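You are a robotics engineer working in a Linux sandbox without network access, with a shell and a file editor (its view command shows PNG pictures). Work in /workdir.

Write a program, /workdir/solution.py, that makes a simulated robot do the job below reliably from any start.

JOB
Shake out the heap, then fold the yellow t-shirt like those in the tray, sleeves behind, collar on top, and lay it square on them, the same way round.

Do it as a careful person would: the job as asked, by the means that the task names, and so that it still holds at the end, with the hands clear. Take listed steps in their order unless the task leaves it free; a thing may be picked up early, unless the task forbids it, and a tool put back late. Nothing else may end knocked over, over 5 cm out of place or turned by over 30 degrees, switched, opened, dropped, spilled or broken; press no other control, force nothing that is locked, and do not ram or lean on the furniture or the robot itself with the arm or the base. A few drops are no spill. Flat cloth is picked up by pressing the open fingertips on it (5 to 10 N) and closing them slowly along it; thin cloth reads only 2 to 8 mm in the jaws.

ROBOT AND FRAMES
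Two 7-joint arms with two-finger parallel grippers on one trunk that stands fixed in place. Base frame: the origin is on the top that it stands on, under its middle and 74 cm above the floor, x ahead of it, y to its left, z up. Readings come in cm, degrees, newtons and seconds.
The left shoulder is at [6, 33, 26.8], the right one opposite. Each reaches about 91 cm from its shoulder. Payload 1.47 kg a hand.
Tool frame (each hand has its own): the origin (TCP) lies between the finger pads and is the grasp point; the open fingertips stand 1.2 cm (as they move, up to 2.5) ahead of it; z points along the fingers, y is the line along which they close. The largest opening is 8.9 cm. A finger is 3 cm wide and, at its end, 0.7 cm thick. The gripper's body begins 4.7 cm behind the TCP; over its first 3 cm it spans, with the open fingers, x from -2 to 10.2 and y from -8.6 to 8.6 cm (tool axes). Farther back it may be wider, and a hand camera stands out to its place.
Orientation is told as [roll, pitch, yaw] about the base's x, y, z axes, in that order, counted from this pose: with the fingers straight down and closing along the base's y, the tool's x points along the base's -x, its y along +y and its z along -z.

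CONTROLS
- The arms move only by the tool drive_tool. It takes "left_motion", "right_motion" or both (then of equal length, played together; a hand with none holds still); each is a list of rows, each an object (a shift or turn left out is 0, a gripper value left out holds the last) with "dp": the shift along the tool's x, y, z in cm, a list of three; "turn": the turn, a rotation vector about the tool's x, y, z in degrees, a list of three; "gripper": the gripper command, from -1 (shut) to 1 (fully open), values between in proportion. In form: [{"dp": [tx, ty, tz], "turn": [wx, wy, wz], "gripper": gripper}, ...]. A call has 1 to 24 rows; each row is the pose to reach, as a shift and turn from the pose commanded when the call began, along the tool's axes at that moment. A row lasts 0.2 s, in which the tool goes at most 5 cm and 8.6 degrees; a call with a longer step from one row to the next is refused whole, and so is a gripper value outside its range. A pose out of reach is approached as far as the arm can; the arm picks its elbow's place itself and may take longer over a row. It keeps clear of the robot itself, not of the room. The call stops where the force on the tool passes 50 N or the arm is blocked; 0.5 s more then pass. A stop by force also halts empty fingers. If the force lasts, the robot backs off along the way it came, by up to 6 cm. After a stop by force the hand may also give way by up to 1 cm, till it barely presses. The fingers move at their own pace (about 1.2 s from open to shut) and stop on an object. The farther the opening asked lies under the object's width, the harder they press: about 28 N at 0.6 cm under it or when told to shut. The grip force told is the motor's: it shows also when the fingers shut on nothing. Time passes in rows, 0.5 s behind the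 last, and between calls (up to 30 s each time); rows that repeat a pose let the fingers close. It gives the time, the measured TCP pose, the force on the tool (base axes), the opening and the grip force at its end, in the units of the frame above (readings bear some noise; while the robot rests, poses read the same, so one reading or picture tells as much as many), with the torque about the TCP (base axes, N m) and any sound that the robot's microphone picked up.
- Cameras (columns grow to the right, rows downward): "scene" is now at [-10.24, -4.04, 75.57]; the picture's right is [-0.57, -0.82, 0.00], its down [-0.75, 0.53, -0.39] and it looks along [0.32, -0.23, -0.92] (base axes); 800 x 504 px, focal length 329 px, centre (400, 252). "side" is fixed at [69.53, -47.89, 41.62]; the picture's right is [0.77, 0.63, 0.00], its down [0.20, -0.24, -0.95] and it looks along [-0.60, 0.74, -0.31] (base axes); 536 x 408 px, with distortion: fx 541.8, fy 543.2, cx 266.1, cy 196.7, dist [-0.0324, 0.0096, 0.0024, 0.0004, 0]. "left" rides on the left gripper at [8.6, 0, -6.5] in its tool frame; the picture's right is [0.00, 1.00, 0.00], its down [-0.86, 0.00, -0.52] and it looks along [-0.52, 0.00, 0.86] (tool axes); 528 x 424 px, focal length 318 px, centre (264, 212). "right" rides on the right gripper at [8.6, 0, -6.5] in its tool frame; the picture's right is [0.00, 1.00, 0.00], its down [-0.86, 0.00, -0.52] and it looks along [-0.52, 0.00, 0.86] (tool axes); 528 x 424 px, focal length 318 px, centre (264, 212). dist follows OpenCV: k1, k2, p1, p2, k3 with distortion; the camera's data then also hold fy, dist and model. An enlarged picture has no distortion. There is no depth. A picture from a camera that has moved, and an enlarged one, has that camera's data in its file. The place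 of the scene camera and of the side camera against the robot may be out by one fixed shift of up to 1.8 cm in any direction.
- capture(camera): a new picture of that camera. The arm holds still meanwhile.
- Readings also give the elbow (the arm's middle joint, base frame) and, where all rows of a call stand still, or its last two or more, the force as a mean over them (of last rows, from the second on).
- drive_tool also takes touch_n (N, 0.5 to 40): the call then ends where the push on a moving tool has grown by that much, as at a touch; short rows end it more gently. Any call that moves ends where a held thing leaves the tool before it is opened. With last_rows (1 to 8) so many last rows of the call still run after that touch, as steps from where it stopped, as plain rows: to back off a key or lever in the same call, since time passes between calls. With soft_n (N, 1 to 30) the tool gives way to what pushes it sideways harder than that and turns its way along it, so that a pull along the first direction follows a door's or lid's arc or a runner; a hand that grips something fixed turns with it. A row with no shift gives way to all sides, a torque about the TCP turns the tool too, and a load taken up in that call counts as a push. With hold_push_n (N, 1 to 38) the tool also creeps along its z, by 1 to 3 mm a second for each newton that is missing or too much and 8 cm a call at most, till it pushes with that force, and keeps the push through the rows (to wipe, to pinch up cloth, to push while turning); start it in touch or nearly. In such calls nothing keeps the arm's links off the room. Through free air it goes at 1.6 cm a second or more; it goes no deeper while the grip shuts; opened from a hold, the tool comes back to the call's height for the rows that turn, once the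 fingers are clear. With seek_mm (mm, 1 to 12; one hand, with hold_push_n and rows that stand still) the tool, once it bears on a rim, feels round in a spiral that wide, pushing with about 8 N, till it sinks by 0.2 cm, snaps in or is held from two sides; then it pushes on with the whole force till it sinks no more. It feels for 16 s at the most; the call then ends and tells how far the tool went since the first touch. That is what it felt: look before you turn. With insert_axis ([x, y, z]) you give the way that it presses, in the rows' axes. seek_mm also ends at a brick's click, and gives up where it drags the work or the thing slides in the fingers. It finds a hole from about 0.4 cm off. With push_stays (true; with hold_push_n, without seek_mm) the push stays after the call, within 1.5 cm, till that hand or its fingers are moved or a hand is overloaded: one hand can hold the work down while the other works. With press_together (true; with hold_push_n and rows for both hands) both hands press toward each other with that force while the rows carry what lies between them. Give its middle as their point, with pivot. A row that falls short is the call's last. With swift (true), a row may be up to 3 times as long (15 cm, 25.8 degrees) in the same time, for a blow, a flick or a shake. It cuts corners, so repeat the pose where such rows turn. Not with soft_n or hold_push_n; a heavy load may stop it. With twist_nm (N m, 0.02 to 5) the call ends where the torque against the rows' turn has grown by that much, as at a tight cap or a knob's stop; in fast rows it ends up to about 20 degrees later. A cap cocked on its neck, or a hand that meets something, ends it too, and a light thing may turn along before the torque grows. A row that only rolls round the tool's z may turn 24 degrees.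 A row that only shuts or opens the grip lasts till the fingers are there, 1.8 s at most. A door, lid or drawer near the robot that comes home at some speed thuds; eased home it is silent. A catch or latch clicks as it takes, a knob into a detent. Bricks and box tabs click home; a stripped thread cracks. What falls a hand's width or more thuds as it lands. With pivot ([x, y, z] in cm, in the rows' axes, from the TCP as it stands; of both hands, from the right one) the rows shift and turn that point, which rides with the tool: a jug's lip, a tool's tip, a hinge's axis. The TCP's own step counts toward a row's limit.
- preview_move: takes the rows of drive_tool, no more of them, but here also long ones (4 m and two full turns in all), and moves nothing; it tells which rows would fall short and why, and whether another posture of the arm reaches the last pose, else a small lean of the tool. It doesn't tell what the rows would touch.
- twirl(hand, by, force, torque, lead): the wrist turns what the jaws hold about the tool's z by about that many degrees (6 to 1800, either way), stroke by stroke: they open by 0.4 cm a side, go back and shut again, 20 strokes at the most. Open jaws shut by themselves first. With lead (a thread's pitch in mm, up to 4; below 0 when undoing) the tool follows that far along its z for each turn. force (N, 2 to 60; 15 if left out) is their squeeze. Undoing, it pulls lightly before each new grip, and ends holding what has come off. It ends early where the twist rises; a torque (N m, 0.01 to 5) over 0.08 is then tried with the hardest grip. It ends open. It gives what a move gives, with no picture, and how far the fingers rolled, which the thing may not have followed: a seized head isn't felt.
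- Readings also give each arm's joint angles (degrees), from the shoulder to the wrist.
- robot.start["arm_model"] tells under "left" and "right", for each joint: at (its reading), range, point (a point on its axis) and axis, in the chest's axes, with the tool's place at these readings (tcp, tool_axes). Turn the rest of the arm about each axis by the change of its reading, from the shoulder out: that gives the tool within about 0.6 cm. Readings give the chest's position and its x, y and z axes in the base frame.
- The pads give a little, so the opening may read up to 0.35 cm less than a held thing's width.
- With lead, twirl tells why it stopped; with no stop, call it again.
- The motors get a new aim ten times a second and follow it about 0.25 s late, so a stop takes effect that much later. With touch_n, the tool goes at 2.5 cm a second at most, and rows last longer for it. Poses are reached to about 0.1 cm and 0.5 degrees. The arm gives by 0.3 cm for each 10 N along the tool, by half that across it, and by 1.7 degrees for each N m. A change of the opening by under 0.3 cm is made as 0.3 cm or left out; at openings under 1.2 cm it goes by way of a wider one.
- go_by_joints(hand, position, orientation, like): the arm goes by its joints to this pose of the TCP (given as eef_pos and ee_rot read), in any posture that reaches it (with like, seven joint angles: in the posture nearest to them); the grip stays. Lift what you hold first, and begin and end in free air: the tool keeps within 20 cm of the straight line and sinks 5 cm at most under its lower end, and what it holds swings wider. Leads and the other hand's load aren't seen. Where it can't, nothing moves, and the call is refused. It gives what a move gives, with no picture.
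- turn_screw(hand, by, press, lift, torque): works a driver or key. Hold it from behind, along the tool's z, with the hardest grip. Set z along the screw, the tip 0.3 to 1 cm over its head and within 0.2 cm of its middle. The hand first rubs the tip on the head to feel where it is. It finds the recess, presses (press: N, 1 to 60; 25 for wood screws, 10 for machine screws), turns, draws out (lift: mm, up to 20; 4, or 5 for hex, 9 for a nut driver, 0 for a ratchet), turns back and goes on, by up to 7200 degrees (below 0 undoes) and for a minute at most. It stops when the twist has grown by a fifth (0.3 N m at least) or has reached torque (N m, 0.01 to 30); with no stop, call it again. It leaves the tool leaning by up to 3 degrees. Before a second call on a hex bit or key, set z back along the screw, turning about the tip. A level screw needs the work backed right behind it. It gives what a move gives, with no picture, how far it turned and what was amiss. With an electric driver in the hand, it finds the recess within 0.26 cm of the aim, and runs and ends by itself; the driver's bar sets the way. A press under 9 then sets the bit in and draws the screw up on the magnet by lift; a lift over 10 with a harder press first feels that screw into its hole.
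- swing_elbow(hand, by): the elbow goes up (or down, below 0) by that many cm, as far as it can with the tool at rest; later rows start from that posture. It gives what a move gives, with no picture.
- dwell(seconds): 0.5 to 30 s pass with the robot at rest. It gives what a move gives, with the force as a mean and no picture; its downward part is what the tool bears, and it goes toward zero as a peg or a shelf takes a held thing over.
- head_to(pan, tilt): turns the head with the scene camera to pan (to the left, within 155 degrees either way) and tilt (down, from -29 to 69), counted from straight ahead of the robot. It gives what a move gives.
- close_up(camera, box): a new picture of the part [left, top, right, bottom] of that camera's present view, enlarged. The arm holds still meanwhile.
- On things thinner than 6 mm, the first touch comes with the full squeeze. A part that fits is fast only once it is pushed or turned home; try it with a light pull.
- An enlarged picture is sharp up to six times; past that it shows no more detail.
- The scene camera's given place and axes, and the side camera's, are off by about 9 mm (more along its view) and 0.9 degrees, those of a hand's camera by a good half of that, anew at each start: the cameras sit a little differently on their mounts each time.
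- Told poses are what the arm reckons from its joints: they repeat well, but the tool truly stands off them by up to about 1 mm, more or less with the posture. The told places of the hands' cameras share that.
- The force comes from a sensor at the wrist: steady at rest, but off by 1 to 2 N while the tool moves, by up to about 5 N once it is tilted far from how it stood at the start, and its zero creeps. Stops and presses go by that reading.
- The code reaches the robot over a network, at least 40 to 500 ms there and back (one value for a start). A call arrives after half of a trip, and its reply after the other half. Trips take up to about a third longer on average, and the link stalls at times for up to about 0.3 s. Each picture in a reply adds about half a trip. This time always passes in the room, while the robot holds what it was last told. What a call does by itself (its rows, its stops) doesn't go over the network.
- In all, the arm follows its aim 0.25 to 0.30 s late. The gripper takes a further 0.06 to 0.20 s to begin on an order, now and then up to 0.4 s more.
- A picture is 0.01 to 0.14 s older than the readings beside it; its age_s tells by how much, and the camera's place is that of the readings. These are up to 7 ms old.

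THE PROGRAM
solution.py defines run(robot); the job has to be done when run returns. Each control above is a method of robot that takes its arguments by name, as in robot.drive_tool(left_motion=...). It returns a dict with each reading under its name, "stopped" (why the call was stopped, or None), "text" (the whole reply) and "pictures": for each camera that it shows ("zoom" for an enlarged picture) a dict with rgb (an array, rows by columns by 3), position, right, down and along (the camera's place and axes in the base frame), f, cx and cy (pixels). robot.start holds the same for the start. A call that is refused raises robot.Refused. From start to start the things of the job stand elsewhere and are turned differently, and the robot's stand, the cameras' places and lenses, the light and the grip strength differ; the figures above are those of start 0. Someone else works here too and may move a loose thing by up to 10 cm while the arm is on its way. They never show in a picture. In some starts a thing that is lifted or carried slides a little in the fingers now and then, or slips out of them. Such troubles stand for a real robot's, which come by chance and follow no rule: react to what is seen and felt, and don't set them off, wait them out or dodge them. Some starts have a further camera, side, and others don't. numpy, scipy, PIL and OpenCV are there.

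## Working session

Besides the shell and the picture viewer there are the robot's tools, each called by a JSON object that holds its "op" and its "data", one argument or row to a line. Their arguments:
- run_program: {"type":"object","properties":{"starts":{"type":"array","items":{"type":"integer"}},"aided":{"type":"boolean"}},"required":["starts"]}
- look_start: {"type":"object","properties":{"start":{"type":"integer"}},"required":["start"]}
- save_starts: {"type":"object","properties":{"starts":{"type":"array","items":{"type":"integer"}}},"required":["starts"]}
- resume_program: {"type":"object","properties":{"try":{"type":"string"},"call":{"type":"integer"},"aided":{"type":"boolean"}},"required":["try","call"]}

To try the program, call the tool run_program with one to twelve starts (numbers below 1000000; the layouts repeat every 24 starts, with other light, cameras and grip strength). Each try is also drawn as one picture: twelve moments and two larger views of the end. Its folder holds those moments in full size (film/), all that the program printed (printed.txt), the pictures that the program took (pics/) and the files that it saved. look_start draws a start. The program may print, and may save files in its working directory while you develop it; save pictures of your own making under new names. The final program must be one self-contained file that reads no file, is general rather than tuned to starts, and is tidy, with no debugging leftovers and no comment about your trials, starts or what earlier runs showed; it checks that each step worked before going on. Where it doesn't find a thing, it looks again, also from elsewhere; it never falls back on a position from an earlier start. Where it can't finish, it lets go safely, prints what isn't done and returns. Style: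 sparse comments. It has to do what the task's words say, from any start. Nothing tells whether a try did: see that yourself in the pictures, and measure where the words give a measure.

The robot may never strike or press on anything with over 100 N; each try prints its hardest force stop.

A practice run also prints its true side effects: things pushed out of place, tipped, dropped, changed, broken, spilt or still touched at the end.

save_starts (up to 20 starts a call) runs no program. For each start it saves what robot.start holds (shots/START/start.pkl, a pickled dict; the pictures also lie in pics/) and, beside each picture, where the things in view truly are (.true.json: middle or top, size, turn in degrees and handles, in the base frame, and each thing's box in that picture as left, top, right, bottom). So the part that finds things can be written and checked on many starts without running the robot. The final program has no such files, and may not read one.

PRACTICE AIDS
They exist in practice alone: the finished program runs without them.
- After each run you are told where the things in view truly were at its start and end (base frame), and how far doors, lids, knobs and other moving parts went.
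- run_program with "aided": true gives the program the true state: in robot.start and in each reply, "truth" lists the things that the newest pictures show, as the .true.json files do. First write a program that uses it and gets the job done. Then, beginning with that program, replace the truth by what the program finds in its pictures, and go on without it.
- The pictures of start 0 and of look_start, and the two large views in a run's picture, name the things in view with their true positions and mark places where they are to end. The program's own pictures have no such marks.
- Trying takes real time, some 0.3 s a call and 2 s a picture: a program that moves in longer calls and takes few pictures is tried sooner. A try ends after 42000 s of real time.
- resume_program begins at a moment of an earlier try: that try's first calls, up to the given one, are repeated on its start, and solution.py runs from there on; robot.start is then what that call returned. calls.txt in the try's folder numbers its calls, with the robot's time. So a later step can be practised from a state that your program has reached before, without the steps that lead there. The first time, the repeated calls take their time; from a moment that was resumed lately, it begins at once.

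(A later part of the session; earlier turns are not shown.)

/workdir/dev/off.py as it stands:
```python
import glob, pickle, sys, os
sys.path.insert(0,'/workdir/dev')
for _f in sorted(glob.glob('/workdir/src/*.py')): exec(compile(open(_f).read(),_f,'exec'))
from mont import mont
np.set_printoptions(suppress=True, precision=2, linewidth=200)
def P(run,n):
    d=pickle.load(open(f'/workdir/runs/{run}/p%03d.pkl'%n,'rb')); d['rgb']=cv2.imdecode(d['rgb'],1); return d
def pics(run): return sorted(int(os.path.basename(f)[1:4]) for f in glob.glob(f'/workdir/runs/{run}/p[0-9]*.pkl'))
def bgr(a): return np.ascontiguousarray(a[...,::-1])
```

```bash
cd /workdir; cat src/d_job.py
```

```text
AIMS = [(0, 62), (155, 69), (-155, 69), (75, 66), (-75, 66)]
FOLD_SLACK, HALF_FOLD, SHIRT_LENGTH = 0.5, 35.3, 44
HEM_ZONE, SLEEVE_ZONE = (0, 20), (24, 44)


def aims_at(xy):
    """The head's aims, the likeliest for this place first."""
    return sorted(AIMS[:3], key=lambda aim: abs(wrap(aim[0] - bearing(xy)))) + AIMS[3:]


class Job:
    """Each stage looks at the shirt, then either finds its goal reached or makes one move toward it."""

    def __init__(self, robot):
        self.arms = Arms(robot)
        self.head, self.hands = Head(self.arms), Handler(self.arms)
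        self.behind, self.sighted = False, set()
        self.table = self.ground = self.spreading = self.folding = self.shirt = None
        self.shaken = False
        globals()["FIX"] = lambda: (self.head.correction, self.head.gains)  # DEV

    def face(self, behind, hands=HANDS):
        """Takes the hands to the front or the back, where the camera is first matched to the fingertips."""
        self.arms.park(behind, hands)
        if behind in self.sighted:
            return
        self.sighted.add(behind)
        for x, y in ((-30, 15), (-50, 9)) if behind else ((34, 26), (52, 9)):
            goals = {hand: pose((x, y * SIDE[hand]), 14, azimuth(hand, (x, y * SIDE[hand])), (0, 35 * SIDE[hand]))
                     for hand in hands}
            self.arms.follow(self.arms.route({hand: swing(hand, self.arms.tip(hand), goal, 3)
                                              for hand, goal in goals.items()}).stages[0], 6.0)
            self.head.look(*aims_at((x, y))[0])
            for hand in hands:
                self.head.sight_fingertips(hand)
        print("calib", np.round(self.head.correction, 3).tolist(), len(self.head.sightings), np.abs(self.head.misses(self.head.correction)).max())  # DEV
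        self.arms.park(behind, hands)

    def find_pile(self, near):
        for aim in aims_at(near):
            rough = find_pile(self.head.look(*aim), PILE_TOP)
            if rough and self.head.shows(rough.outline.points):
                pile = find_pile(self.head.zoom(lifted(rough.outline.points, PILE_TOP), 6), PILE_TOP)
                if pile:
                    print("pile", pile.frame.origin, pile.frame.angle, pile.size)  # DEV
                    return pile
        raise GiveUp("the pile in the tray was not found")

    def survey(self):
        self.arms.park(False)
        self.head.look()
        self.head.balance_white()
        front = self.head.wide
        near = self.find_pile((1, 0)).frame.origin
        self.behind = bool(near[0] < 5)
        self.face(self.behind)
        self.table = Table(self.head.view(front), self.head.look(*AIMS[1]) if self.behind else None)
        self.table.pile = self.find_pile(near)
        self.ground = Ground(self.table, self.behind)
        self.spreading, self.folding = self.ground.folding_places()
        print("table", self.table.frame.angle, self.table.front, self.table.back, self.table.left, self.table.right, "place", self.folding.origin, self.folding.angle)  # DEV
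        return True

    def see(self, z=0.6, near=None):
        for aim in aims_at(self.spreading.origin if near is None else near):
            rough = find_shirt(self.head.look(*aim), self.table, z)
            if rough and self.head.shows(rough.points):
                view = self.head.zoom(lifted(rough.points, z), 4)
                print("SEE")  # DEV
                return Sight(view, find_shirt(view, self.table, z) or rough)
        raise GiveUp("the yellow shirt was not found on the table")

    def take(self, sight, *moves):
        def confirm():
            if sight.has_moved(self.head.look(*self.head.aim), self.table):
                raise Setback("the shirt has been moved")
        return self.hands.take(moves, confirm)

    def best_cuff(self, sight, hand, weights=1.0):
        """The score and grip of the edge that is most like a cuff, among those that suit the hand."""
        points = sight.outline.points
        open_ground = (self.table.clear(points + 2.5 * sight.outline.normals) > 0) & (self.table.inside(points) > 1)
        radius = length(points - SHOULDER[hand][:2])
        scores = (sight.cuffs() + 0.01) * weights * open_ground * np.interp(radius, (16, 23, 69, 80), (0.01, 1, 1, 0.01))
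        if not open_ground.any():
            return 0.0, Grip(sight.outline.centre, self.table.pile.frame.v, z=PILE_TOP + 2)
        print("cuff", hand, scores.max(), sight.edge(scores.argmax()))  # DEV
        return scores.max(), Grip(*sight.edge(scores.argmax()))

    def draw_out(self, sight):
        """Lifts the shirt by a cuff and lays it out on the working side; gives the hand, which keeps its hold."""
        lead, other = self.ground.sides
        hand = other if self.best_cuff(sight, other)[0] > 1.3 * self.best_cuff(sight, lead)[0] else lead
        if (sight.outline.centre[0] < -3) != self.behind:
            self.face(not self.behind, [hand])
            sight = self.see(near=sight.outline.centre)
        lift, lay = self.take(sight, dragging(hand, self.best_cuff(sight, hand)[1], self.ground.dragging_line(hand)))
        self.hands.carry(lift, 7.0)
        self.hands.carry(lay, 5.0)
        return hand

    def stretch_and_shake(self):
        """Shakes the shirt out between both hands and lays it down; gives the length of cloth between them."""
        def hanger(limit=99.0, slack=0.0):
            points = {hand: self.arms.tip(hand)[XY] for hand in self.ground.sides}
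            width = min(length(np.subtract(*points.values())) - slack, limit)
            return Hanger(points, width, 30, self.spreading.moved(33))

        loose = hanger(limit=39)
        self.hands.carry(*self.hands.ways(loose.lift(-17)), 6.0)
        self.hands.carry(*self.hands.ways(hanger().ways([(loose.goal.moved(-17), loose.height, 54)])), touch_n=3.5)
        span, taut = hanger().width, hanger(slack=2.5)
        print("span", span)  # DEV
        shake, lay = self.hands.ways(taut.shake(-17), taut.lay(-1))
        self.hands.carry(shake, 13.0)
        self.hands.carry(lay, 5.0)
        return span

    def hang_by_cuffs(self, sight):
        """A span longer than that of the cuffs means a corner of the hem, and leaves the other cuff lying free."""
        first = self.draw_out(sight)
        second, mistaken = OTHER[first], None
        wipes = {hand: 3 * side * self.spreading.u for hand, side in self.ground.sides.items()}
        while True:
            sight = self.see()
            far = length(sight.outline.points - self.arms.tip(first)[XY])
            if mistaken is None:
                weights = np.interp(far.max() - far, (2.5, 7, 20), (1, 0.15, 0.01))
            else:
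                weights = 0.01 + (far > 25) * (length(sight.outline.points - mistaken) > 12)
            self.take(sight, Move({second: self.best_cuff(sight, second, weights)[1]}))
            if self.stretch_and_shake() < 48.6 or mistaken is not None:
                return self.hands.release(wipes)
            mistaken = self.arms.tip(second)[XY]
            self.hands.release({second: wipes[second]})
            self.arms.park(self.behind, [second])

    def hang_by_hem(self, sight, hem, ends):
        """Shakes the shirt out by its hem and lays it face down, or crosswise if the hands have to change over."""
        def move(order, goal, trail=1):
            held = dict(zip(self.ground.sides, order))
            goal = Frame(goal.moved(1.5).origin, goal.angle + 180 * (trail < 0))
            hanger = Hanger({hand: grip.point for hand, grip in held.items()}, length(ends[1] - ends[0]) - 4.2, 42, goal)
            if VAR.get("sway") and trail == 1: return Move(held, hanger.lift(20), hanger.shake(20), sway(self, hanger))  # DEV
            return Move(held, hanger.lift(20 * trail), hanger.shake(20 * trail), hanger.lay(trail))

        grips = [Grip(sight.edge_near(end - 2.4 * side * hem.u)[0], -hem.v) for end, side in zip(ends, (-1, 1))]
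        grips = grips[::-1] if sight.face_up() else grips
        goal = self.spreading
        if abs(wrap(between(grips[0].point, grips[1].point).angle - self.ground.angle)) < 110:
            moves = [move(grips, goal)]
        else:
            goal = self.ground.turning_place()
            moves = [move(grips[::-1], goal, trail) for trail in (0.75, -0.75)]
        lift, shake, lay = self.take(sight, *moves)
        self.shirt, self.shaken = None, False
        self.hands.carry(lift, 6.0)
        self.hands.carry(shake, 13.0)
        self.hands.carry(lay)
        self.hands.release({hand: -2.5 * goal.v for hand in HANDS})
        self.shirt, self.shaken = goal, goal is self.spreading

    def lies_flat(self, sight):
        frame = sight.fit(self.shirt, BODY)
        misfit, sleeves = sight.misfit(frame, BODY), [sight.extent(frame, side, *SLEEVE_ZONE) for side in (-1, 1)]
        print("flat", frame.origin, frame.angle, misfit.mean(), misfit.max(), sleeves, sight.face_up())  # DEV
        if misfit.mean() < 1.5:
            self.shirt = frame
        return (misfit.mean() < 0.6 and misfit.max() < 3 and min(sleeves) > 16.5 and not sight.face_up()
                and length(frame.place(BODY) - self.spreading.place(BODY)).max() < 7)

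    def shake_out(self):
        sight = self.see()
        if self.shaken and self.lies_flat(sight):
            return True
        hem = sight.hem(self.shirt)
        print("hem", hem and hem[1].tolist(), sight.face_up())  # DEV
        if hem and self.table.clear(hem[1] - 2 * hem[0].v).min() > 0:
            try:
                return self.hang_by_hem(sight, *hem)
            except OutOfReach:
                pass
        self.shirt, self.shaken = None, False
        return self.hang_by_cuffs(sight)

    def crease(self):
        return self.table.pile.size[0] / 2 + 0.5

    def sticks_out(self, sight, side, zone):
        return sight.extent(self.shirt, side, *zone) > self.crease() + 1.5

    def follow_shirt(self, sight):
        """Refits the shirt's frame to those of its edges that are not folded in."""
        model = [BODY[np.abs(BODY[:, 0]) < self.crease() - 1]]
        model += [BODY[side * BODY[:, 0] > 15] for side in (-1, 1) if sight.extent(self.shirt, side, 15, 22) > 14]
        self.shirt = sight.fit(self.shirt, np.vstack(model), 3.0)
        misfit = sight.misfit(self.shirt, model[0])
        print("fit", self.shirt.origin, self.shirt.angle, misfit.mean(), misfit.max(), np.array([[sight.extent(self.shirt, s, *b) for b in ((0, 5), (10, 20), (24, 32), (32, 44))] for s in (-1, 1)]).round(1).tolist())  # DEV
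        if misfit.mean() > 1.0:
            raise Spoilt("the shirt has lost its shape")

    def side_grips(self, sight, side):
        """Grips on the sleeve and beside the hem, as far as these still stick out."""
        shirt, grips = self.shirt, []
        if self.sticks_out(sight, side, SLEEVE_ZONE):
            u, v = sight.outermost(shirt, side, *SLEEVE_ZONE)
            edge, normal = sight.edge_near(shirt.place((side * 21, 29) if u > 16.4 else (side * u, v)))
            grips.append(Grip(edge, normal + 0.5 * side * shirt.u, VAR.get("depth", 1.8)))
        if self.sticks_out(sight, side, HEM_ZONE):
            grips.append(Grip(shirt.place((side * sight.extent(shirt, side, 2.5, 4.5), 3.5)), side * shirt.u, 1.9))
        return grips

    def fold_side(self, sight, side, grips):
        """Folds with both hands if they reach, else with the nearer one, the sleeve first."""
        def move(hands, draw=0.0):
            ways = {}
            for hand, grip in zip(hands, grips):
                u, v = shirt.local(grip.point)
                fold = grip.point, shirt.place((2 * side * (self.crease() + FOLD_SLACK) - u, v)), 2.5 if v > 20 else 1.9
                ways[hand] = drawn_fold(*fold, draw * side * shirt.u) if draw else fold_arc(*fold)
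            return Move(dict(zip(hands, grips)), ways)

        shirt, stages = self.shirt, None
        if len(grips) == 2:
            draw = side * shirt.local(self.folding.origin)[0]
            draw = min(draw, DRAW + 2) if draw > 4 else 0.0
            try:
                stages = self.take(sight, move(HANDS, draw), move(HANDS[::-1], draw))
                self.shirt = shirt.moved(0, side * draw)
            except OutOfReach:
                pass
        [ways] = stages or self.take(sight, *(move([hand]) for hand in HANDS))
        print("side", side, [shirt.local(g.point) for g in grips], self.shirt.origin)  # DEV
        self.hands.carry(ways)
        self.hands.release({hand: -3.5 * side * shirt.u for hand in ways})

    def fold_sides(self):
        sight = self.see()
        self.follow_shirt(sight)
        first = int(np.sign(self.spreading.local(self.folding.origin)[0]))
        for side in (first, -first):
            grips = self.side_grips(sight, side)
            if grips:
                return self.fold_side(sight, side, grips)
        return True

    def is_packet(self, packet):
        print("packet", packet.frame.origin, packet.frame.angle, packet.size, packet.fill)  # DEV
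        return np.abs(packet.size - self.table.pile.size - 1).max() < 2.5 and packet.fill > 0.84

    def fold_in_half(self):
        sight = self.see(1.2)
        if self.is_packet(Packet(sight.outline, self.shirt.angle)):
            return True
        self.follow_shirt(sight)
        shirt = self.shirt
        grips = {hand: Grip(shirt.place((side * (sight.extent(shirt, side, 1, 6) - 2.6), 0)), -shirt.v, 2.6, 8)
                 for hand, side in self.ground.sides.items()}
        arcs = {hand: fold_arc(grip.point, grip.point + HALF_FOLD * shirt.v, 3) for hand, grip in grips.items()}
        self.hands.carry(*self.take(sight, Move(grips, arcs)))
        self.hands.release({hand: 2.5 * shirt.v for hand in grips})

    def stack(self):
        """Takes the packet at its fold and lays it over onto the pile, which brings the collar on top."""
        pile = self.table.pile = self.find_pile(self.table.pile.frame.origin)
        sight = self.see(1.2)
        packet = Packet(sight.outline, self.shirt.angle)
        if not self.is_packet(packet):
            raise Spoilt("the folded shirt has come apart")
        fold = packet.frame.moved(-packet.size[1] / 2)
        grips = {hand: Grip(fold.place((side * (sight.extent(fold, side, 1, 6) - 2.4), 0)), -fold.v, 4, 8, 0.9)
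                 for hand, side in self.ground.sides.items()}
        points = {hand: grip.point for hand, grip in grips.items()}
        goal = Frame(pile.frame.place((0, 2.4 - pile.size[1] / 2)), pile.frame.angle + 180)
        hanger = Hanger(points, length(np.subtract(*points.values())), 20.5, goal)
        peel, lay = self.take(sight, Move(grips, hanger.peel(-hanger.drop), hanger.lay(-1, PILE_TOP + 2.1)))
        print("stack end", [w[-1] for w in lay.values()])  # DEV
        self.hands.carry(peel)
        self.hands.carry(lay, 2.5)
        self.hands.release({hand: 3 * goal.v for hand in grips})
        self.arms.park(self.behind)
        local = pile.frame.local(self.see(PILE_TOP + 1.2, pile.frame.origin).outline.points)
        print("edges", -local.min(0) - pile.size / 2, local.max(0) - pile.size / 2)  # DEV
        return True

    def let_go(self):
        """Lays down whatever hangs from the hands, then opens and lifts them."""
        hanging = [hand for hand in self.ground.sides if self.hands.holds(hand) and self.arms.tip(hand)[Z] > 10][:1] \
            if self.ground else []
        for hand in sorted(HANDS, key=lambda hand: hand in hanging):
            with contextlib.suppress(Setback):
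                if hand in hanging:
                    tip, line = self.arms.tip(hand), self.ground.dragging_line(hand)
                    turn = azimuth(hand, line.place((0, DIAGONAL / 2))) - tip[HEADING]
                    self.arms.park(self.behind, [OTHER[hand]])
                    for ways in self.hands.ways(*trailing(hand, pose(tip, tip[Z], 0), line, turn)):
                        self.arms.follow(ways, 6.0)
            with contextlib.suppress(Setback):
                if self.hands.holds(hand) or self.arms.tip(hand)[Z] < 10:
                    self.hands.release({hand: (0, 0)})

    def complete(self, stage, moves):
        for _ in range(moves + 1):
            print("STAGE", stage.__name__)  # DEV
            try:
                if stage():
                    return
            except Setback as setback:
                print(f"Trying again: {setback}.")
                self.let_go()
            self.arms.park(self.behind)
            checkpoint(self, stage)  # DEV
        raise Spoilt("a step failed again and again")

    def work(self):
        self.complete(self.survey, 2)
        for _ in range(ROUNDS):
            try:
                for stage, moves in ((self.shake_out, 10), (self.fold_sides, 7), (self.fold_in_half, 3), (self.stack, 3)):
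                    if skip(stage): continue  # DEV
                    self.complete(stage, moves)
                return
            except Spoilt as spoilt:
                print(f"Starting over: {spoilt}.")
                self.shaken = False
        raise GiveUp("the shirt would not fold neatly")


ROUNDS = 4


def run(robot):
    job = Job(robot)
    try:
        job.work()
        print("The shirt is folded and lies on the pile.")
    except (GiveUp, Spoilt, robot.Refused) as reason:
        job.let_go()
        job.arms.park(job.behind)
        print(f"The shirt is not neatly folded on the pile: {reason}.")
```

```bash
cd /workdir; cat dev/f2.py; cat dev/build.sh; cat dev/ev.sh; nproc; free -g
```

```text
VAR={}
def skip(stage): return False
def checkpoint(J,stage):
    if time.time()-J.arms.robot.t0>VAR.get('limit',4200): raise KeyboardInterrupt
def sway(J,H):
    s=np.sign(J.spreading.local(J.folding.origin)[0])
    return H.ways([(H.goal.moved(far,s*a),1+up,H.width) for far,up,a in((42,43,7),(36,35,7),(30,28,3),(26,26,-6),(20,21,-3),(11.7,11.7,0),(4,3.8,0),(0,0,0))])
main=run
def experiment(robot):
    sid=start_id(robot); VAR.update(sway=sid in(1,2,3,12,20,14),depth=1.4 if sid in(0,2,3,7,14) else 1.9); print(VAR)
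    try: main(robot)
    except KeyboardInterrupt: print('TIME')
    print('END',[(t['name'],t['centre'],t.get('corners'),t.get('top_z')) for t in robot.dwell(seconds=.5).get('truth',[]) if 'yellow' in t['name'] or 'green' in t['name']])
#!/bin/bash
# build.sh [experiment file]; without one, builds the clean program
cd /workdir
if [ -z "$1" ]; then cat src/*.py | grep -v "# DEV" > solution.py; else
(cat src/*.py dev/hook.py; python3 dev/ids.py; cat "$@"; cat <<'X'

def run(robot):
    out=sys.stdout; sys.stdout=open('log.txt','w',buffering=1)
    try: experiment(Logged(robot))
    except Exception:
        import traceback; traceback.print_exc(file=sys.stdout)
    sys.stdout.close(); sys.stdout=out
X
) > solution.py; fi
python3 -c "import ast;ast.parse(open('solution.py').read())"
#!/bin/bash
# ev.sh run [pattern] : events only
for r in /workdir/runs/$1*; do echo "== $(basename $r) $(grep '^#' $r/log.txt | tail -1 | grep -o 'T[0-9]* t [0-9.]*')"; awk '/^#/{n=$1; if($0~/ t [0-9.]+ [a-zA-Z]/)print; next} /^     [lrT] /{next} {print n,$0}' $r/log.txt | sed 's/array//g; s/  */ /g; s/\([0-9]\.[0-9][0-9]\)[0-9]*/\1/g; s/, approached as far as the arm can//' | grep -v "route margin [3-9]" | grep -E "${2:-.}" | cut -c1-${3:-170}; done
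2
               total        used        free      shared  buff/cache   available
Mem:               3           0           3           0           0           3
Swap:              0           0           0
```

```bash
cd /workdir; cat dev/hook.py; cat dev/ids.py; ls dev; ls runs | tail -30; cat dev/se.py
```

```text
import time, pickle, sys
np.set_printoptions(suppress=True, precision=1, linewidth=200)
class Logged:
    def __init__(s, robot):
        s.r=robot; s.start=robot.start; s.Refused=robot.Refused; s.n=0; s.t0=time.time(); s.tr=None
    def __getattr__(s, name):
        def f(**k):
            s.n+=1
            try: o=getattr(s.r,name)(**k)
            except s.Refused as e:
                print(s.n,name,'REFUSED',e); raise
            ex={a:b for a,b in k.items() if not a.endswith('_motion') and a not in('like','position','orientation')}
            nr=[len(b) for a,b in k.items() if a.endswith('_motion')]
            print('#%d'%s.n,name,nr[:1],ex,'T%.0f'%(time.time()-s.t0),'t',o.get('t'),o.get('stopped') or '',o['text'][:260] if name=='preview_move' else '',flush=True)
            if 'left_eef_pos' in o:
                for h in HANDS:
                    if h+'_motion' in k or k.get('hand')==h:
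                        print('    ',h[0],*[o[h+q] for q in('_eef_pos','_ee_rot','_ft_force','_width','_finger_force')],np.round(o[h+'_joint angles']).astype(int))
                for l in o['text'].split('\n'):
                    if not l.startswith(('t:','left_','right_','chest','head','left joints','right joints')): print('     !',l[:300])
            for t in o.get('truth',[]):
                if 'yellow' in t['name'] and name=='drive_tool':
                    q=str([t.get(a) for a in('own_corners','neck','lies_open','top_z')])
                    if q!=s.tr: print('     T',q)
                    s.tr=q
            for c,p in o.get('pictures',{}).items():
                d=dict(p); d['rgb']=cv2.imencode('.png',p['rgb'])[1]; d['truth']=o.get('truth'); d['fix']=globals().get('FIX',lambda:None)()
                pickle.dump(d,open('p%03d.pkl'%s.n,'wb'))
            return o
        return f
import pickle,glob,os
ids={}
for f in glob.glob('/workdir/shots/*/start.pkl'):
    d=pickle.load(open(f,'rb')); c=d['pictures']['scene']
    ids[(float(c['f']),d['left_eef_pos'][0])]=int(f.split('/')[-2])
print('IDS=',ids)
print("def start_id(robot): return min(IDS.items(),key=lambda kv:abs(kv[0][0]-robot.start['pictures']['scene']['f'])+abs(kv[0][1]-robot.start['left_eef_pos'][0]))[1]")
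base0.py
build.sh
e1.py
e10.py
e11.py
e12.py
e2.py
e3.py
e4.py
e5.py
e6.py
e7.py
e8.py
e9.py
ev.sh
f1.py
f2.py
feat.py
fitmast.py
hook.py
ids.py
lay.py
log.sh
mock.py
mont.py
off.py
plan.py
prim.py
se.py
sh.py
show.py
src_v0
src_v1
src_v2
t1.py
zs.py
019_start9
020_start9
021_start1
022_start9
023_start9
024_start0
024_start1
024_start12
024_start19
024_start22
024_start3
024_start7
024_start8
025_start8
026_start2
026_start4
026_start5
026_start7
027_start0
027_start1
027_start12
027_start14
027_start19
027_start2
027_start20
027_start22
027_start3
027_start4
027_start7
027_start9
# se.py cols width run:idx,idx ... : the SEE pictures (by order) with chosen grips and true corners
exec(open('/workdir/dev/off.py').read())
import re
def sees(r):
    L=[]
    for l in open(f'/workdir/runs/{r}/log.txt'):
        if l[0]=='#': n=int(l.split()[0][1:])
        if l.startswith('SEE'): L.append([n,None])
        if l.startswith('cuff '): L[-1][1]=[float(x) for x in re.findall(r'-?\d+\.?\d*',l.split('array')[1])]
    return L
if __name__=='__main__':
  ims=[];lab=[]
  for a in sys.argv[3:]:
    rr,ix=a.split(':',1)
    for r in ([rr] if '_' in rr else sorted((os.path.basename(x) for x in glob.glob(f'/workdir/runs/{rr}_*')),key=lambda x:int(x[9:]))):
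        L=sees(r)
        for n,g in (eval(f'L[{ix}]') if ':' in ix else [L[int(i)] for i in ix.split(',') if int(i)<len(L)]):
            p=P(r,n); v=View(p,*p['fix']); im=bgr(p['rgb']); px=lambda q:tuple(int(x) for x in v.project(q))
            if g: cv2.circle(im,px(lifted(g,.6)),9,(0,0,255),3)
            for t in p['truth'] or []:
                if 'yellow' in t['name'] and os.environ.get('T'):
                    for q,c in zip(t['own_corners'],('h1','h2','c1','c2')): cv2.circle(im,px(q),4,(255,0,0),-1); cv2.putText(im,c,px(q),0,.9,(255,0,0),2)
            ims.append(im); lab.append(f'{r[9:]} #{n}')
  mont(ims,'/workdir/view/a.jpg',int(sys.argv[1]),int(sys.argv[2]),lab); print(len(ims))
```

```bash
cd /workdir; dev/ev.sh 027_start19 | head -80; dev/ev.sh 027_start7 | head -70
```

```text
== 027_start19 T4310 t 242.5
 {'sway': False, 'depth': 1.9}
 STAGE survey
#8 pile [-22.9 -18.2] 110.71 [18.2 22. ]
#19 calib [0.11, 0.99, 0.42, 0.20, -0.03, 0.18, 0.00, 0.22, -0.15] 4 0.04
#24 pile [-22.7 -15.8] 109.96 [18. 21.8]
#24 table 0.0 49.0 79.0 45.0 41.0 place [-27. 15.] 198.0
#24 STAGE shake_out
#31 SEE
#31 hem None False
#31 cuff left 1.06 (([26.9, -7.4]), ([0.6, 0.8]))
#31 cuff right 1.06 (([26.9, -7.4]), ([0.6, 0.8]))
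#39 calib [0.26, 1.12, 0.41, 0.29, -0.76, 0.52, 0.79, -0.40, -0.12] 6 0.03
#42 SEE
#42 cuff right 1.04 (([28.8, -8.3]), ([0.6, 0.8]))
#43 short right 13 [ 17.9 -11.6 61.4 144.9 0. 0. 0. ] 2.81
#44 short right 13 [ 17.7 -11.9 61.4 144.9 -6.4 -6.4 0. ] 5.21
#45 short right 13 [ 17.6 -12.3 61.3 144.9 -9. -15.6 0. ] 8.14
#46 short right 13 [ 17.4 -12.6 61.1 144.9 -14. -24.2 0. ] 11.67
#47 short right 13 [ 17.9 -12.8 61.1 144.9 -0. -28. 0. ] 10.41
#48 short right 13 [ 17.1 -13. 60.8 144.9 -21. -36.4 0. ] 13.66
#49 take margin 0.47 {'r': ([ 28.9, -8.2, 3.1, -38.2, 2.5, 3.1, 4.3])}
#54 widths [0.29]
#60 SEE
#60 cuff left 0.35 (([-47.5, 4. ]), ([-0.3, 1. ]))
#61 take margin 8.67 {'l': ([ -47.6, 4.2, 3.1, -162.2, -1.2, 3.8, 4.3])}
#66 widths [0.29]
#70 drive_tool [2] {'touch_n': 3.5} T1576 t 99.4 stopped in row 2 (right hand): the force on the tool changed by as much as was asked; the commanded pose now lies on the 
#70 ! stopped in row 2 (right hand): the force on the tool changed by as much as was asked; the commanded pose now lies on the row's line, as far along as the tool got
#70 span 51.36
#78 SEE
#78 cuff left 1.19 (([-46.9, 30.2]), ([-0.3, 1. ]))
#79 take margin 7.01 {'l': ([ -46.9, 30.4, 3.1, -164.2, -1.1, 3.8, 4.3])}
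#84 widths [0.31]
#88 drive_tool [2] {'touch_n': 3.5} T2423 t 124.8 stopped in row 2 (right hand): the force on the tool changed by as much as was asked; the commanded pose now lies on the
#88 ! stopped in row 2 (right hand): the force on the tool changed by as much as was asked; the commanded pose now lies on the row's line, as far along as the tool got
#88 span 46.46
#96 STAGE shake_out
#98 SEE
#98 hem [[-33.41, 5.82], [-42.23, 36.61]] False
#99 take margin 0.67 {'r': ([-33.7, 8.1, 3.1, 106. , 3.8, 1.1, 4.3]), 'l': ([ -41.1, 34.5, 3.1, -254. , 3.8, 1.1, 4.3])}
#104 widths [0.29, 0.31]
#110 STAGE shake_out
#112 SEE
#112 flat [-29.7 23.2] 198.58 0.23 1.11 [19.38, 19.46] False
#112 STAGE fold_sides
#114 SEE
#114 fit [-29.7 23.3] 198.90 0.31 1.05 [[16.1, 16.0, 18.8, 19.3], [16.2, 16.0, 19.6, 19.6]]
#115 take margin 3.31 {'r': ([-52.2, -3.9, 3.1, 32.8, 2.2, -3.4, 4.1]), 'l': ([ -27.8, 6.8, 3.1, -161.1, 1.3, -3.8, 4.1])}
#120 widths [0.39, 0.29]
#120 side -1 [([-16.2, 30.6]), ([-14. , 3.5])] [-26.9 15. ]
#124 STAGE fold_sides
#126 SEE
#126 fit [-26.8 16.6] 198.97 0.23 0.84 [[10.8, 10.7, 10.1, 10.3], [15.9, 16.1, 22.6, 22.6]]
#127 short right 7 [-35.5 30.3 5.1 199. -3.6 -7.6 4.1] -2.33
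#128 right hand would fall short: row 7, 8, 9 (row 7: the arm is stretched; short by 1.0 cm and 2.0 degree
#128 short left 8 [ -61. 27.9 3.7 -162.7 0.9 15.1 4.1] -2.09
#128 short right 7 [-35.1 30.4 5.1 199. 5.4 -5.2 4.1] -2.86
#129 short right 9 [-35.5 30.3 3.1 199. -3.6 -7.6 4.1] -1.96
#131 right hand would fall short: row 7, 8, 9 (row 7: the arm would meet the robot's body; short by 2.8
#131 short left 8 [ -61. 27.5 3.8 -162.7 0.9 6.1 4.1] -3.16
#131 short right 7 [-35.5 30.3 5.1 19. -3.6 -7.6 4.1] -2.33
#132 right hand would fall short: row 7, 8, 9 (row 7: the arm would meet the robot's body; short by 1.0 cm
#132 short left 9 [ -61. 27.9 3. -162.7 0.9 15.1 4.1] -1.96
#132 short right 7 [-35.1 30.4 5.1 19. 5.4 -5.2 4.1] -2.86
#133 short right 8 [-35.5 30.3 3.8 19. -3.6 -7.6 4.1] -1.82
#134 short right 9 [-35.5 30.3 3.1 19. -3.6 -7.6 4.1] -1.91
#136 take margin 3.15 {'l': ([ -61.1, 27.4, 3.1, -162.7, -1.2, 3.8, 4.1])}
#141 widths [0.36]
#141 side 1 [([19.2, 29. ]), ([14. , 3.5])] [-26.8 16.6]
#145 STAGE fold_sides
#147 SEE
#147 fit [-26.5 15.8] 198.81 0.20 0.65 [[9.9, 9.9, 9.3, 9.5], [12.2, 11.3, 10.7, 10.6]]
#148 take margin 5.68 {'l': ([ -33.8, 26.4, 3.1, -161.2, -1.3, 3.8, 4.1])}
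#153 widths [0.36]
#153 side 1 [([10.1, 3.5])] [-26.5 15.8]
#158 STAGE fold_sides
#160 SEE
#160 fit [-26.3 15.5] 198.19 0.16 0.55 [[9.4, 9.5, 9.2, 9.6], [12.0, 11.4, 10.8, 10.4]]
#161 take margin 5.62 {'l': ([ -33.4, 25.9, 3.1, -161.8, -1.2, 3.8, 4.1])}
== 027_start7 T4219 t 218.8
 {'sway': False, 'depth': 1.4}
 STAGE survey
#7 pile [-27.8 -20.3] 86.63 [17.9 21.7]
#18 calib [0.29, -0.27, 0.45, -0.00, 0.15, -0.39, 0.25, -0.12, 0.30] 4 0.04
#23 pile [-27.9 -20.9] 85.57 [18. 21.9]
#23 table 0.0 45.5 84.0 44.5 41.0 place [-21. 7.5] 174.0
#23 STAGE shake_out
#30 SEE
#30 hem None False
#30 cuff left 1.04 (([23.2, -7.6]), ([0.6, 0.8]))
#30 cuff right 1.04 (([23.2, -7.6]), ([0.6, 0.8]))
#38 calib [0.31, -0.02, 0.37, -0.01, -0.22, -0.25, 0.53, -0.56, 0.36] 6 0.05
#41 SEE
#41 cuff right 1.04 (([23.8, -8.3]), ([0.6, 0.8]))
#42 short right 15 [ 1. -14.2 61.4 164.3 0. 0. 0. ] 3.99
#43 short right 15 [ 1. -14.5 61.4 164.3 -0. -9. 0. ] 6.10
#44 short right 15 [ 1. -14.9 61.3 164.3 -0. -18. 0. ] 8.52
#45 short right 15 [ 1.3 -14.8 61.3 164.3 9. -15.6 0. ] 8.52
#46 short right 15 [ 1.5 -15.2 61.1 164.3 14. -24.2 0. ] 9.56
#47 short right 15 [ 1.8 -15.6 60.8 164.3 21. -36.4 0. ] 9.96
#48 take margin 0.47 {'r': ([ 23.9, -8.1, 3.1, -35.5, 2.3, 3.3, 4.3])}
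#53 widths [0.45]
#58 SEE
#58 cuff left 0.69 (([-44.1, 2.4]), ([1. , 0.2]))
#59 take margin 7.14 {'l': ([ -43.9, 2.4, 3.1, -257.2, 3.9, 0.9, 4.3])}
#64 widths [0.32]
#68 drive_tool [2] {'touch_n': 3.5} T1598 t 96.2 stopped in row 2 (left hand): the force on the tool changed by as much as was asked; the commanded pose now lies on the r
#68 ! stopped in row 2 (left hand): the force on the tool changed by as much as was asked; the commanded pose now lies on the row's line, as far along as the tool got
#68 span 51.23
#77 SEE
#77 cuff left 1.15 (([-29. , 27.7]), ([0.3, 1. ]))
#78 take margin 3.99 {'l': ([ -29. , 27.9, 3.1, -194.5, 1. , 3.9, 4.3])}
#83 widths [0.45]
#87 drive_tool [2] {'touch_n': 3.5} T2515 t 123.2 stopped in row 2 (right hand): the force on the tool changed by as much as was asked; the commanded pose now lies on the
#87 ! stopped in row 2 (right hand): the force on the tool changed by as much as was asked; the commanded pose now lies on the row's line, as far along as the tool got
#87 span 47.18
#94 STAGE shake_out
#96 SEE
#96 hem [[-29.56, 3.15], [-25.00, 33.81]] False
#97 take margin 2.15 {'r': ([-28.6, 5.5, 3.1, 81.5, 4. , -0.6, 4.3]), 'l': ([-24.9, 31.3, 3.1, -98.5, 4. , -0.6, 4.3])}
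#102 ! the right forearm leant on something, up to 17 N
#102 widths [0.35, 0.32]
#103 ! the right forearm leant on something, up to 26 N
#106 short right 5 [-20.6 2.9 14.5 84.1 -6.4 -6.4 2.2] 2.84
#109 STAGE shake_out
#111 SEE
#111 flat [-19.7 16.3] 174.85 0.19 0.94 [18.53, 21.92] False
#111 STAGE fold_sides
#113 SEE
#113 fit [-19.7 16.4] 175.24 0.16 0.43 [[15.9, 16.0, 17.7, 18.4], [16.0, 16.1, 22.0, 20.8]]
#114 take margin 3.35 {'l': ([-50.1, 0.6, 3.1, -2.4, -0.2, -4. , 3.6]), 'r': ([-24.5, 0.5, 3.1, -4.8, -0.3, -4. , 4.1])}
#119 widths [0.32, 0.28]
#119 side -1 [([-16.3, 29. ]), ([-14. , 3.5])] [-20.4 7.5]
#123 STAGE fold_sides
#125 SEE
#125 fit [-19.6 8.4] 172.63 0.23 0.68 [[10.7, 11.0, 11.8, 11.9], [16.0, 16.0, 23.8, 23.5]]
#126 take margin 2.91 {'r': ([-53.3, 0.1, 3.1, 174.6, -0.4, -4. , 3.6])}
#131 widths [0.17]
#131 side -1 [([-10.5, 32.4])] [-19.6 8.4]
#135 STAGE fold_sides
#137 SEE
#137 fit [-19.6 8.4] 172.57 0.25 0.75 [[10.7, 11.0, 11.3, 11.6], [16.0, 16.0, 23.7, 23.5]]
#138 take margin 3.81 {'l': ([-59.3, 1.2, 3. , -9.7, 16.8, -6.9, 3.6])}
#143 widths [0.32]
#143 side -1 [([-10.2, 39.1])] [-19.6 8.4]
#147 TIME
#148 END [('yellow t-shirt', [-41.9, 12.8, 0.5], [[-52.7, 32.8, 0.7], [-61.0, 2.5, 0.4], [-21.3, -2.0, 1.1], [-17.5, 24.2, 1.1]], 2.9), ('folded green t-shirt', [-28.1, -
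```

```bash
cd /workdir; grep -H -B3 "leant\|touched\|struck\|hit " runs/02[4-7]*/log.txt | cut -c1-220 | head -80; cat runs/027_start7/printed.txt | head; ls runs/027_start7 | head -5; grep -h "^     !" runs/02[4-7]*/log.txt | sed 's/[0-9.]\+/N/g' | cut -c1-110 | sort | uniq -c | sort -rn | head -40
```

```text
runs/027_start7/log.txt-#102 drive_tool [8] {'hold_push_n': 6} T2893 t 145.8  
runs/027_start7/log.txt-     l [-27.12, 31.61, 2.68] [4.1, 0.1, 81.5] [1.4, -1.1, 5.2] 0.32 7.7 [ 93 -17  93 158  46  24  45]
runs/027_start7/log.txt-     r [-30.74, 5.9, 2.69] [-4.4, 0.3, -98.6] [0.8, -0.3, 3.5] 0.35 5.2 [130  28   3 117   2  32  49]
runs/027_start7/log.txt:     ! the right forearm leant on something, up to 17 N
--
runs/027_start7/log.txt-#103 drive_tool [11] {'swift': True} T2982 t 149.1  
runs/027_start7/log.txt-     l [-39.61, 32.0, 52.47] [9.0, 1.1, 83.6] [0.2, -0.8, -0.5] 0.32 6.4 [ 84 -11  81  69  14 103  73]
runs/027_start7/log.txt-     r [-42.48, 4.56, 51.92] [-17.3, 21.7, -99.6] [-1.0, 0.5, -0.2] 0.35 4.0 [142  17   6  56 -14  82  63]
runs/027_start7/log.txt:     ! the right forearm leant on something, up to 26 N
--
runs/027_start9/log.txt-     l [23.75, -21.34, 24.39] [3.6, 3.3, 131.1] [-5.5, -2.4, 3.2] 0.33 28.2 [-57 -30 114  94  32  71   2]
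runs/027_start9/log.txt-     r [-8.91, -46.96, 25.1] [24.8, 27.5, -178.4] [3.0, 3.3, 5.1] 0.26 8.0 [  66 -116   43  134    7  168   56]
runs/027_start9/log.txt-     ! right hand out of reach, approached as far as the arm can: row 7 (row 7: the arm would meet the robot's body; short by 2.4 cm and 8.0 degrees)
runs/027_start9/log.txt:     ! the right upper arm leant on something, up to 7 N
--
runs/027_start9/log.txt-#54 drive_tool [21] {'swift': True} T2230 t 83.7 stopped in row 2 (right hand): the held thing left the tool; the commanded pose is now the measured one 
runs/027_start9/log.txt-     l [24.15, -21.11, 23.98] [2.8, 3.2, 131.4] [0.1, -0.1, -0.3] 0.23 27.4 [-57 -31 114  94  32  71   2]
runs/027_start9/log.txt-     r [-8.89, -47.16, 24.84] [31.3, 20.8, -165.0] [0.2, -0.1, 0.2] 0.0 0.1 [122 -65  43 147  45 127 137]
runs/027_start9/log.txt:     ! the right upper arm leant on something, up to 25 N
calls.txt
film
film.png
log.txt
p003.pkl
     27      ! stops so far: N, the hardest at N N
     22      ! stopped in row N (right hand): the force on the tool changed by as much as was asked; the commanded pos
     14      ! stopped in row N (left hand): the force on the tool changed by as much as was asked; the commanded pose
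     11      ! stops so far: N
      9      ! right hand out of reach, approached as far as the arm can: row N (row N: the arm would meet the robot's
      7      ! right hand out of reach, approached as far as the arm can: row N (row N: the arm would meet the other a
      2      ! the right upper arm leant on something, up to N N
      2      ! the right forearm leant on something, up to N N
      2      ! stopped in row N (right hand): the held thing left the tool; the commanded pose is now the measured one
      2      ! stopped in row N (right hand): the arm was blocked (arm near the robot's body); the commanded pose is n
      2      ! left hand out of reach, approached as far as the arm can: row N (row N: the arm would meet the robot's 
      1      ! stopped in row N (right hand): the force on the tool passed its limit at N N (the readings are from aft
      1      ! stopped in row N (left hand): the held thing left the tool; the commanded pose is now the measured one
```

```bash
cd /workdir; python3 dev/se.py 3 620 027_start19:-4: 027_start2:-5: 2>&1 | tail -3
```

```text
9
```

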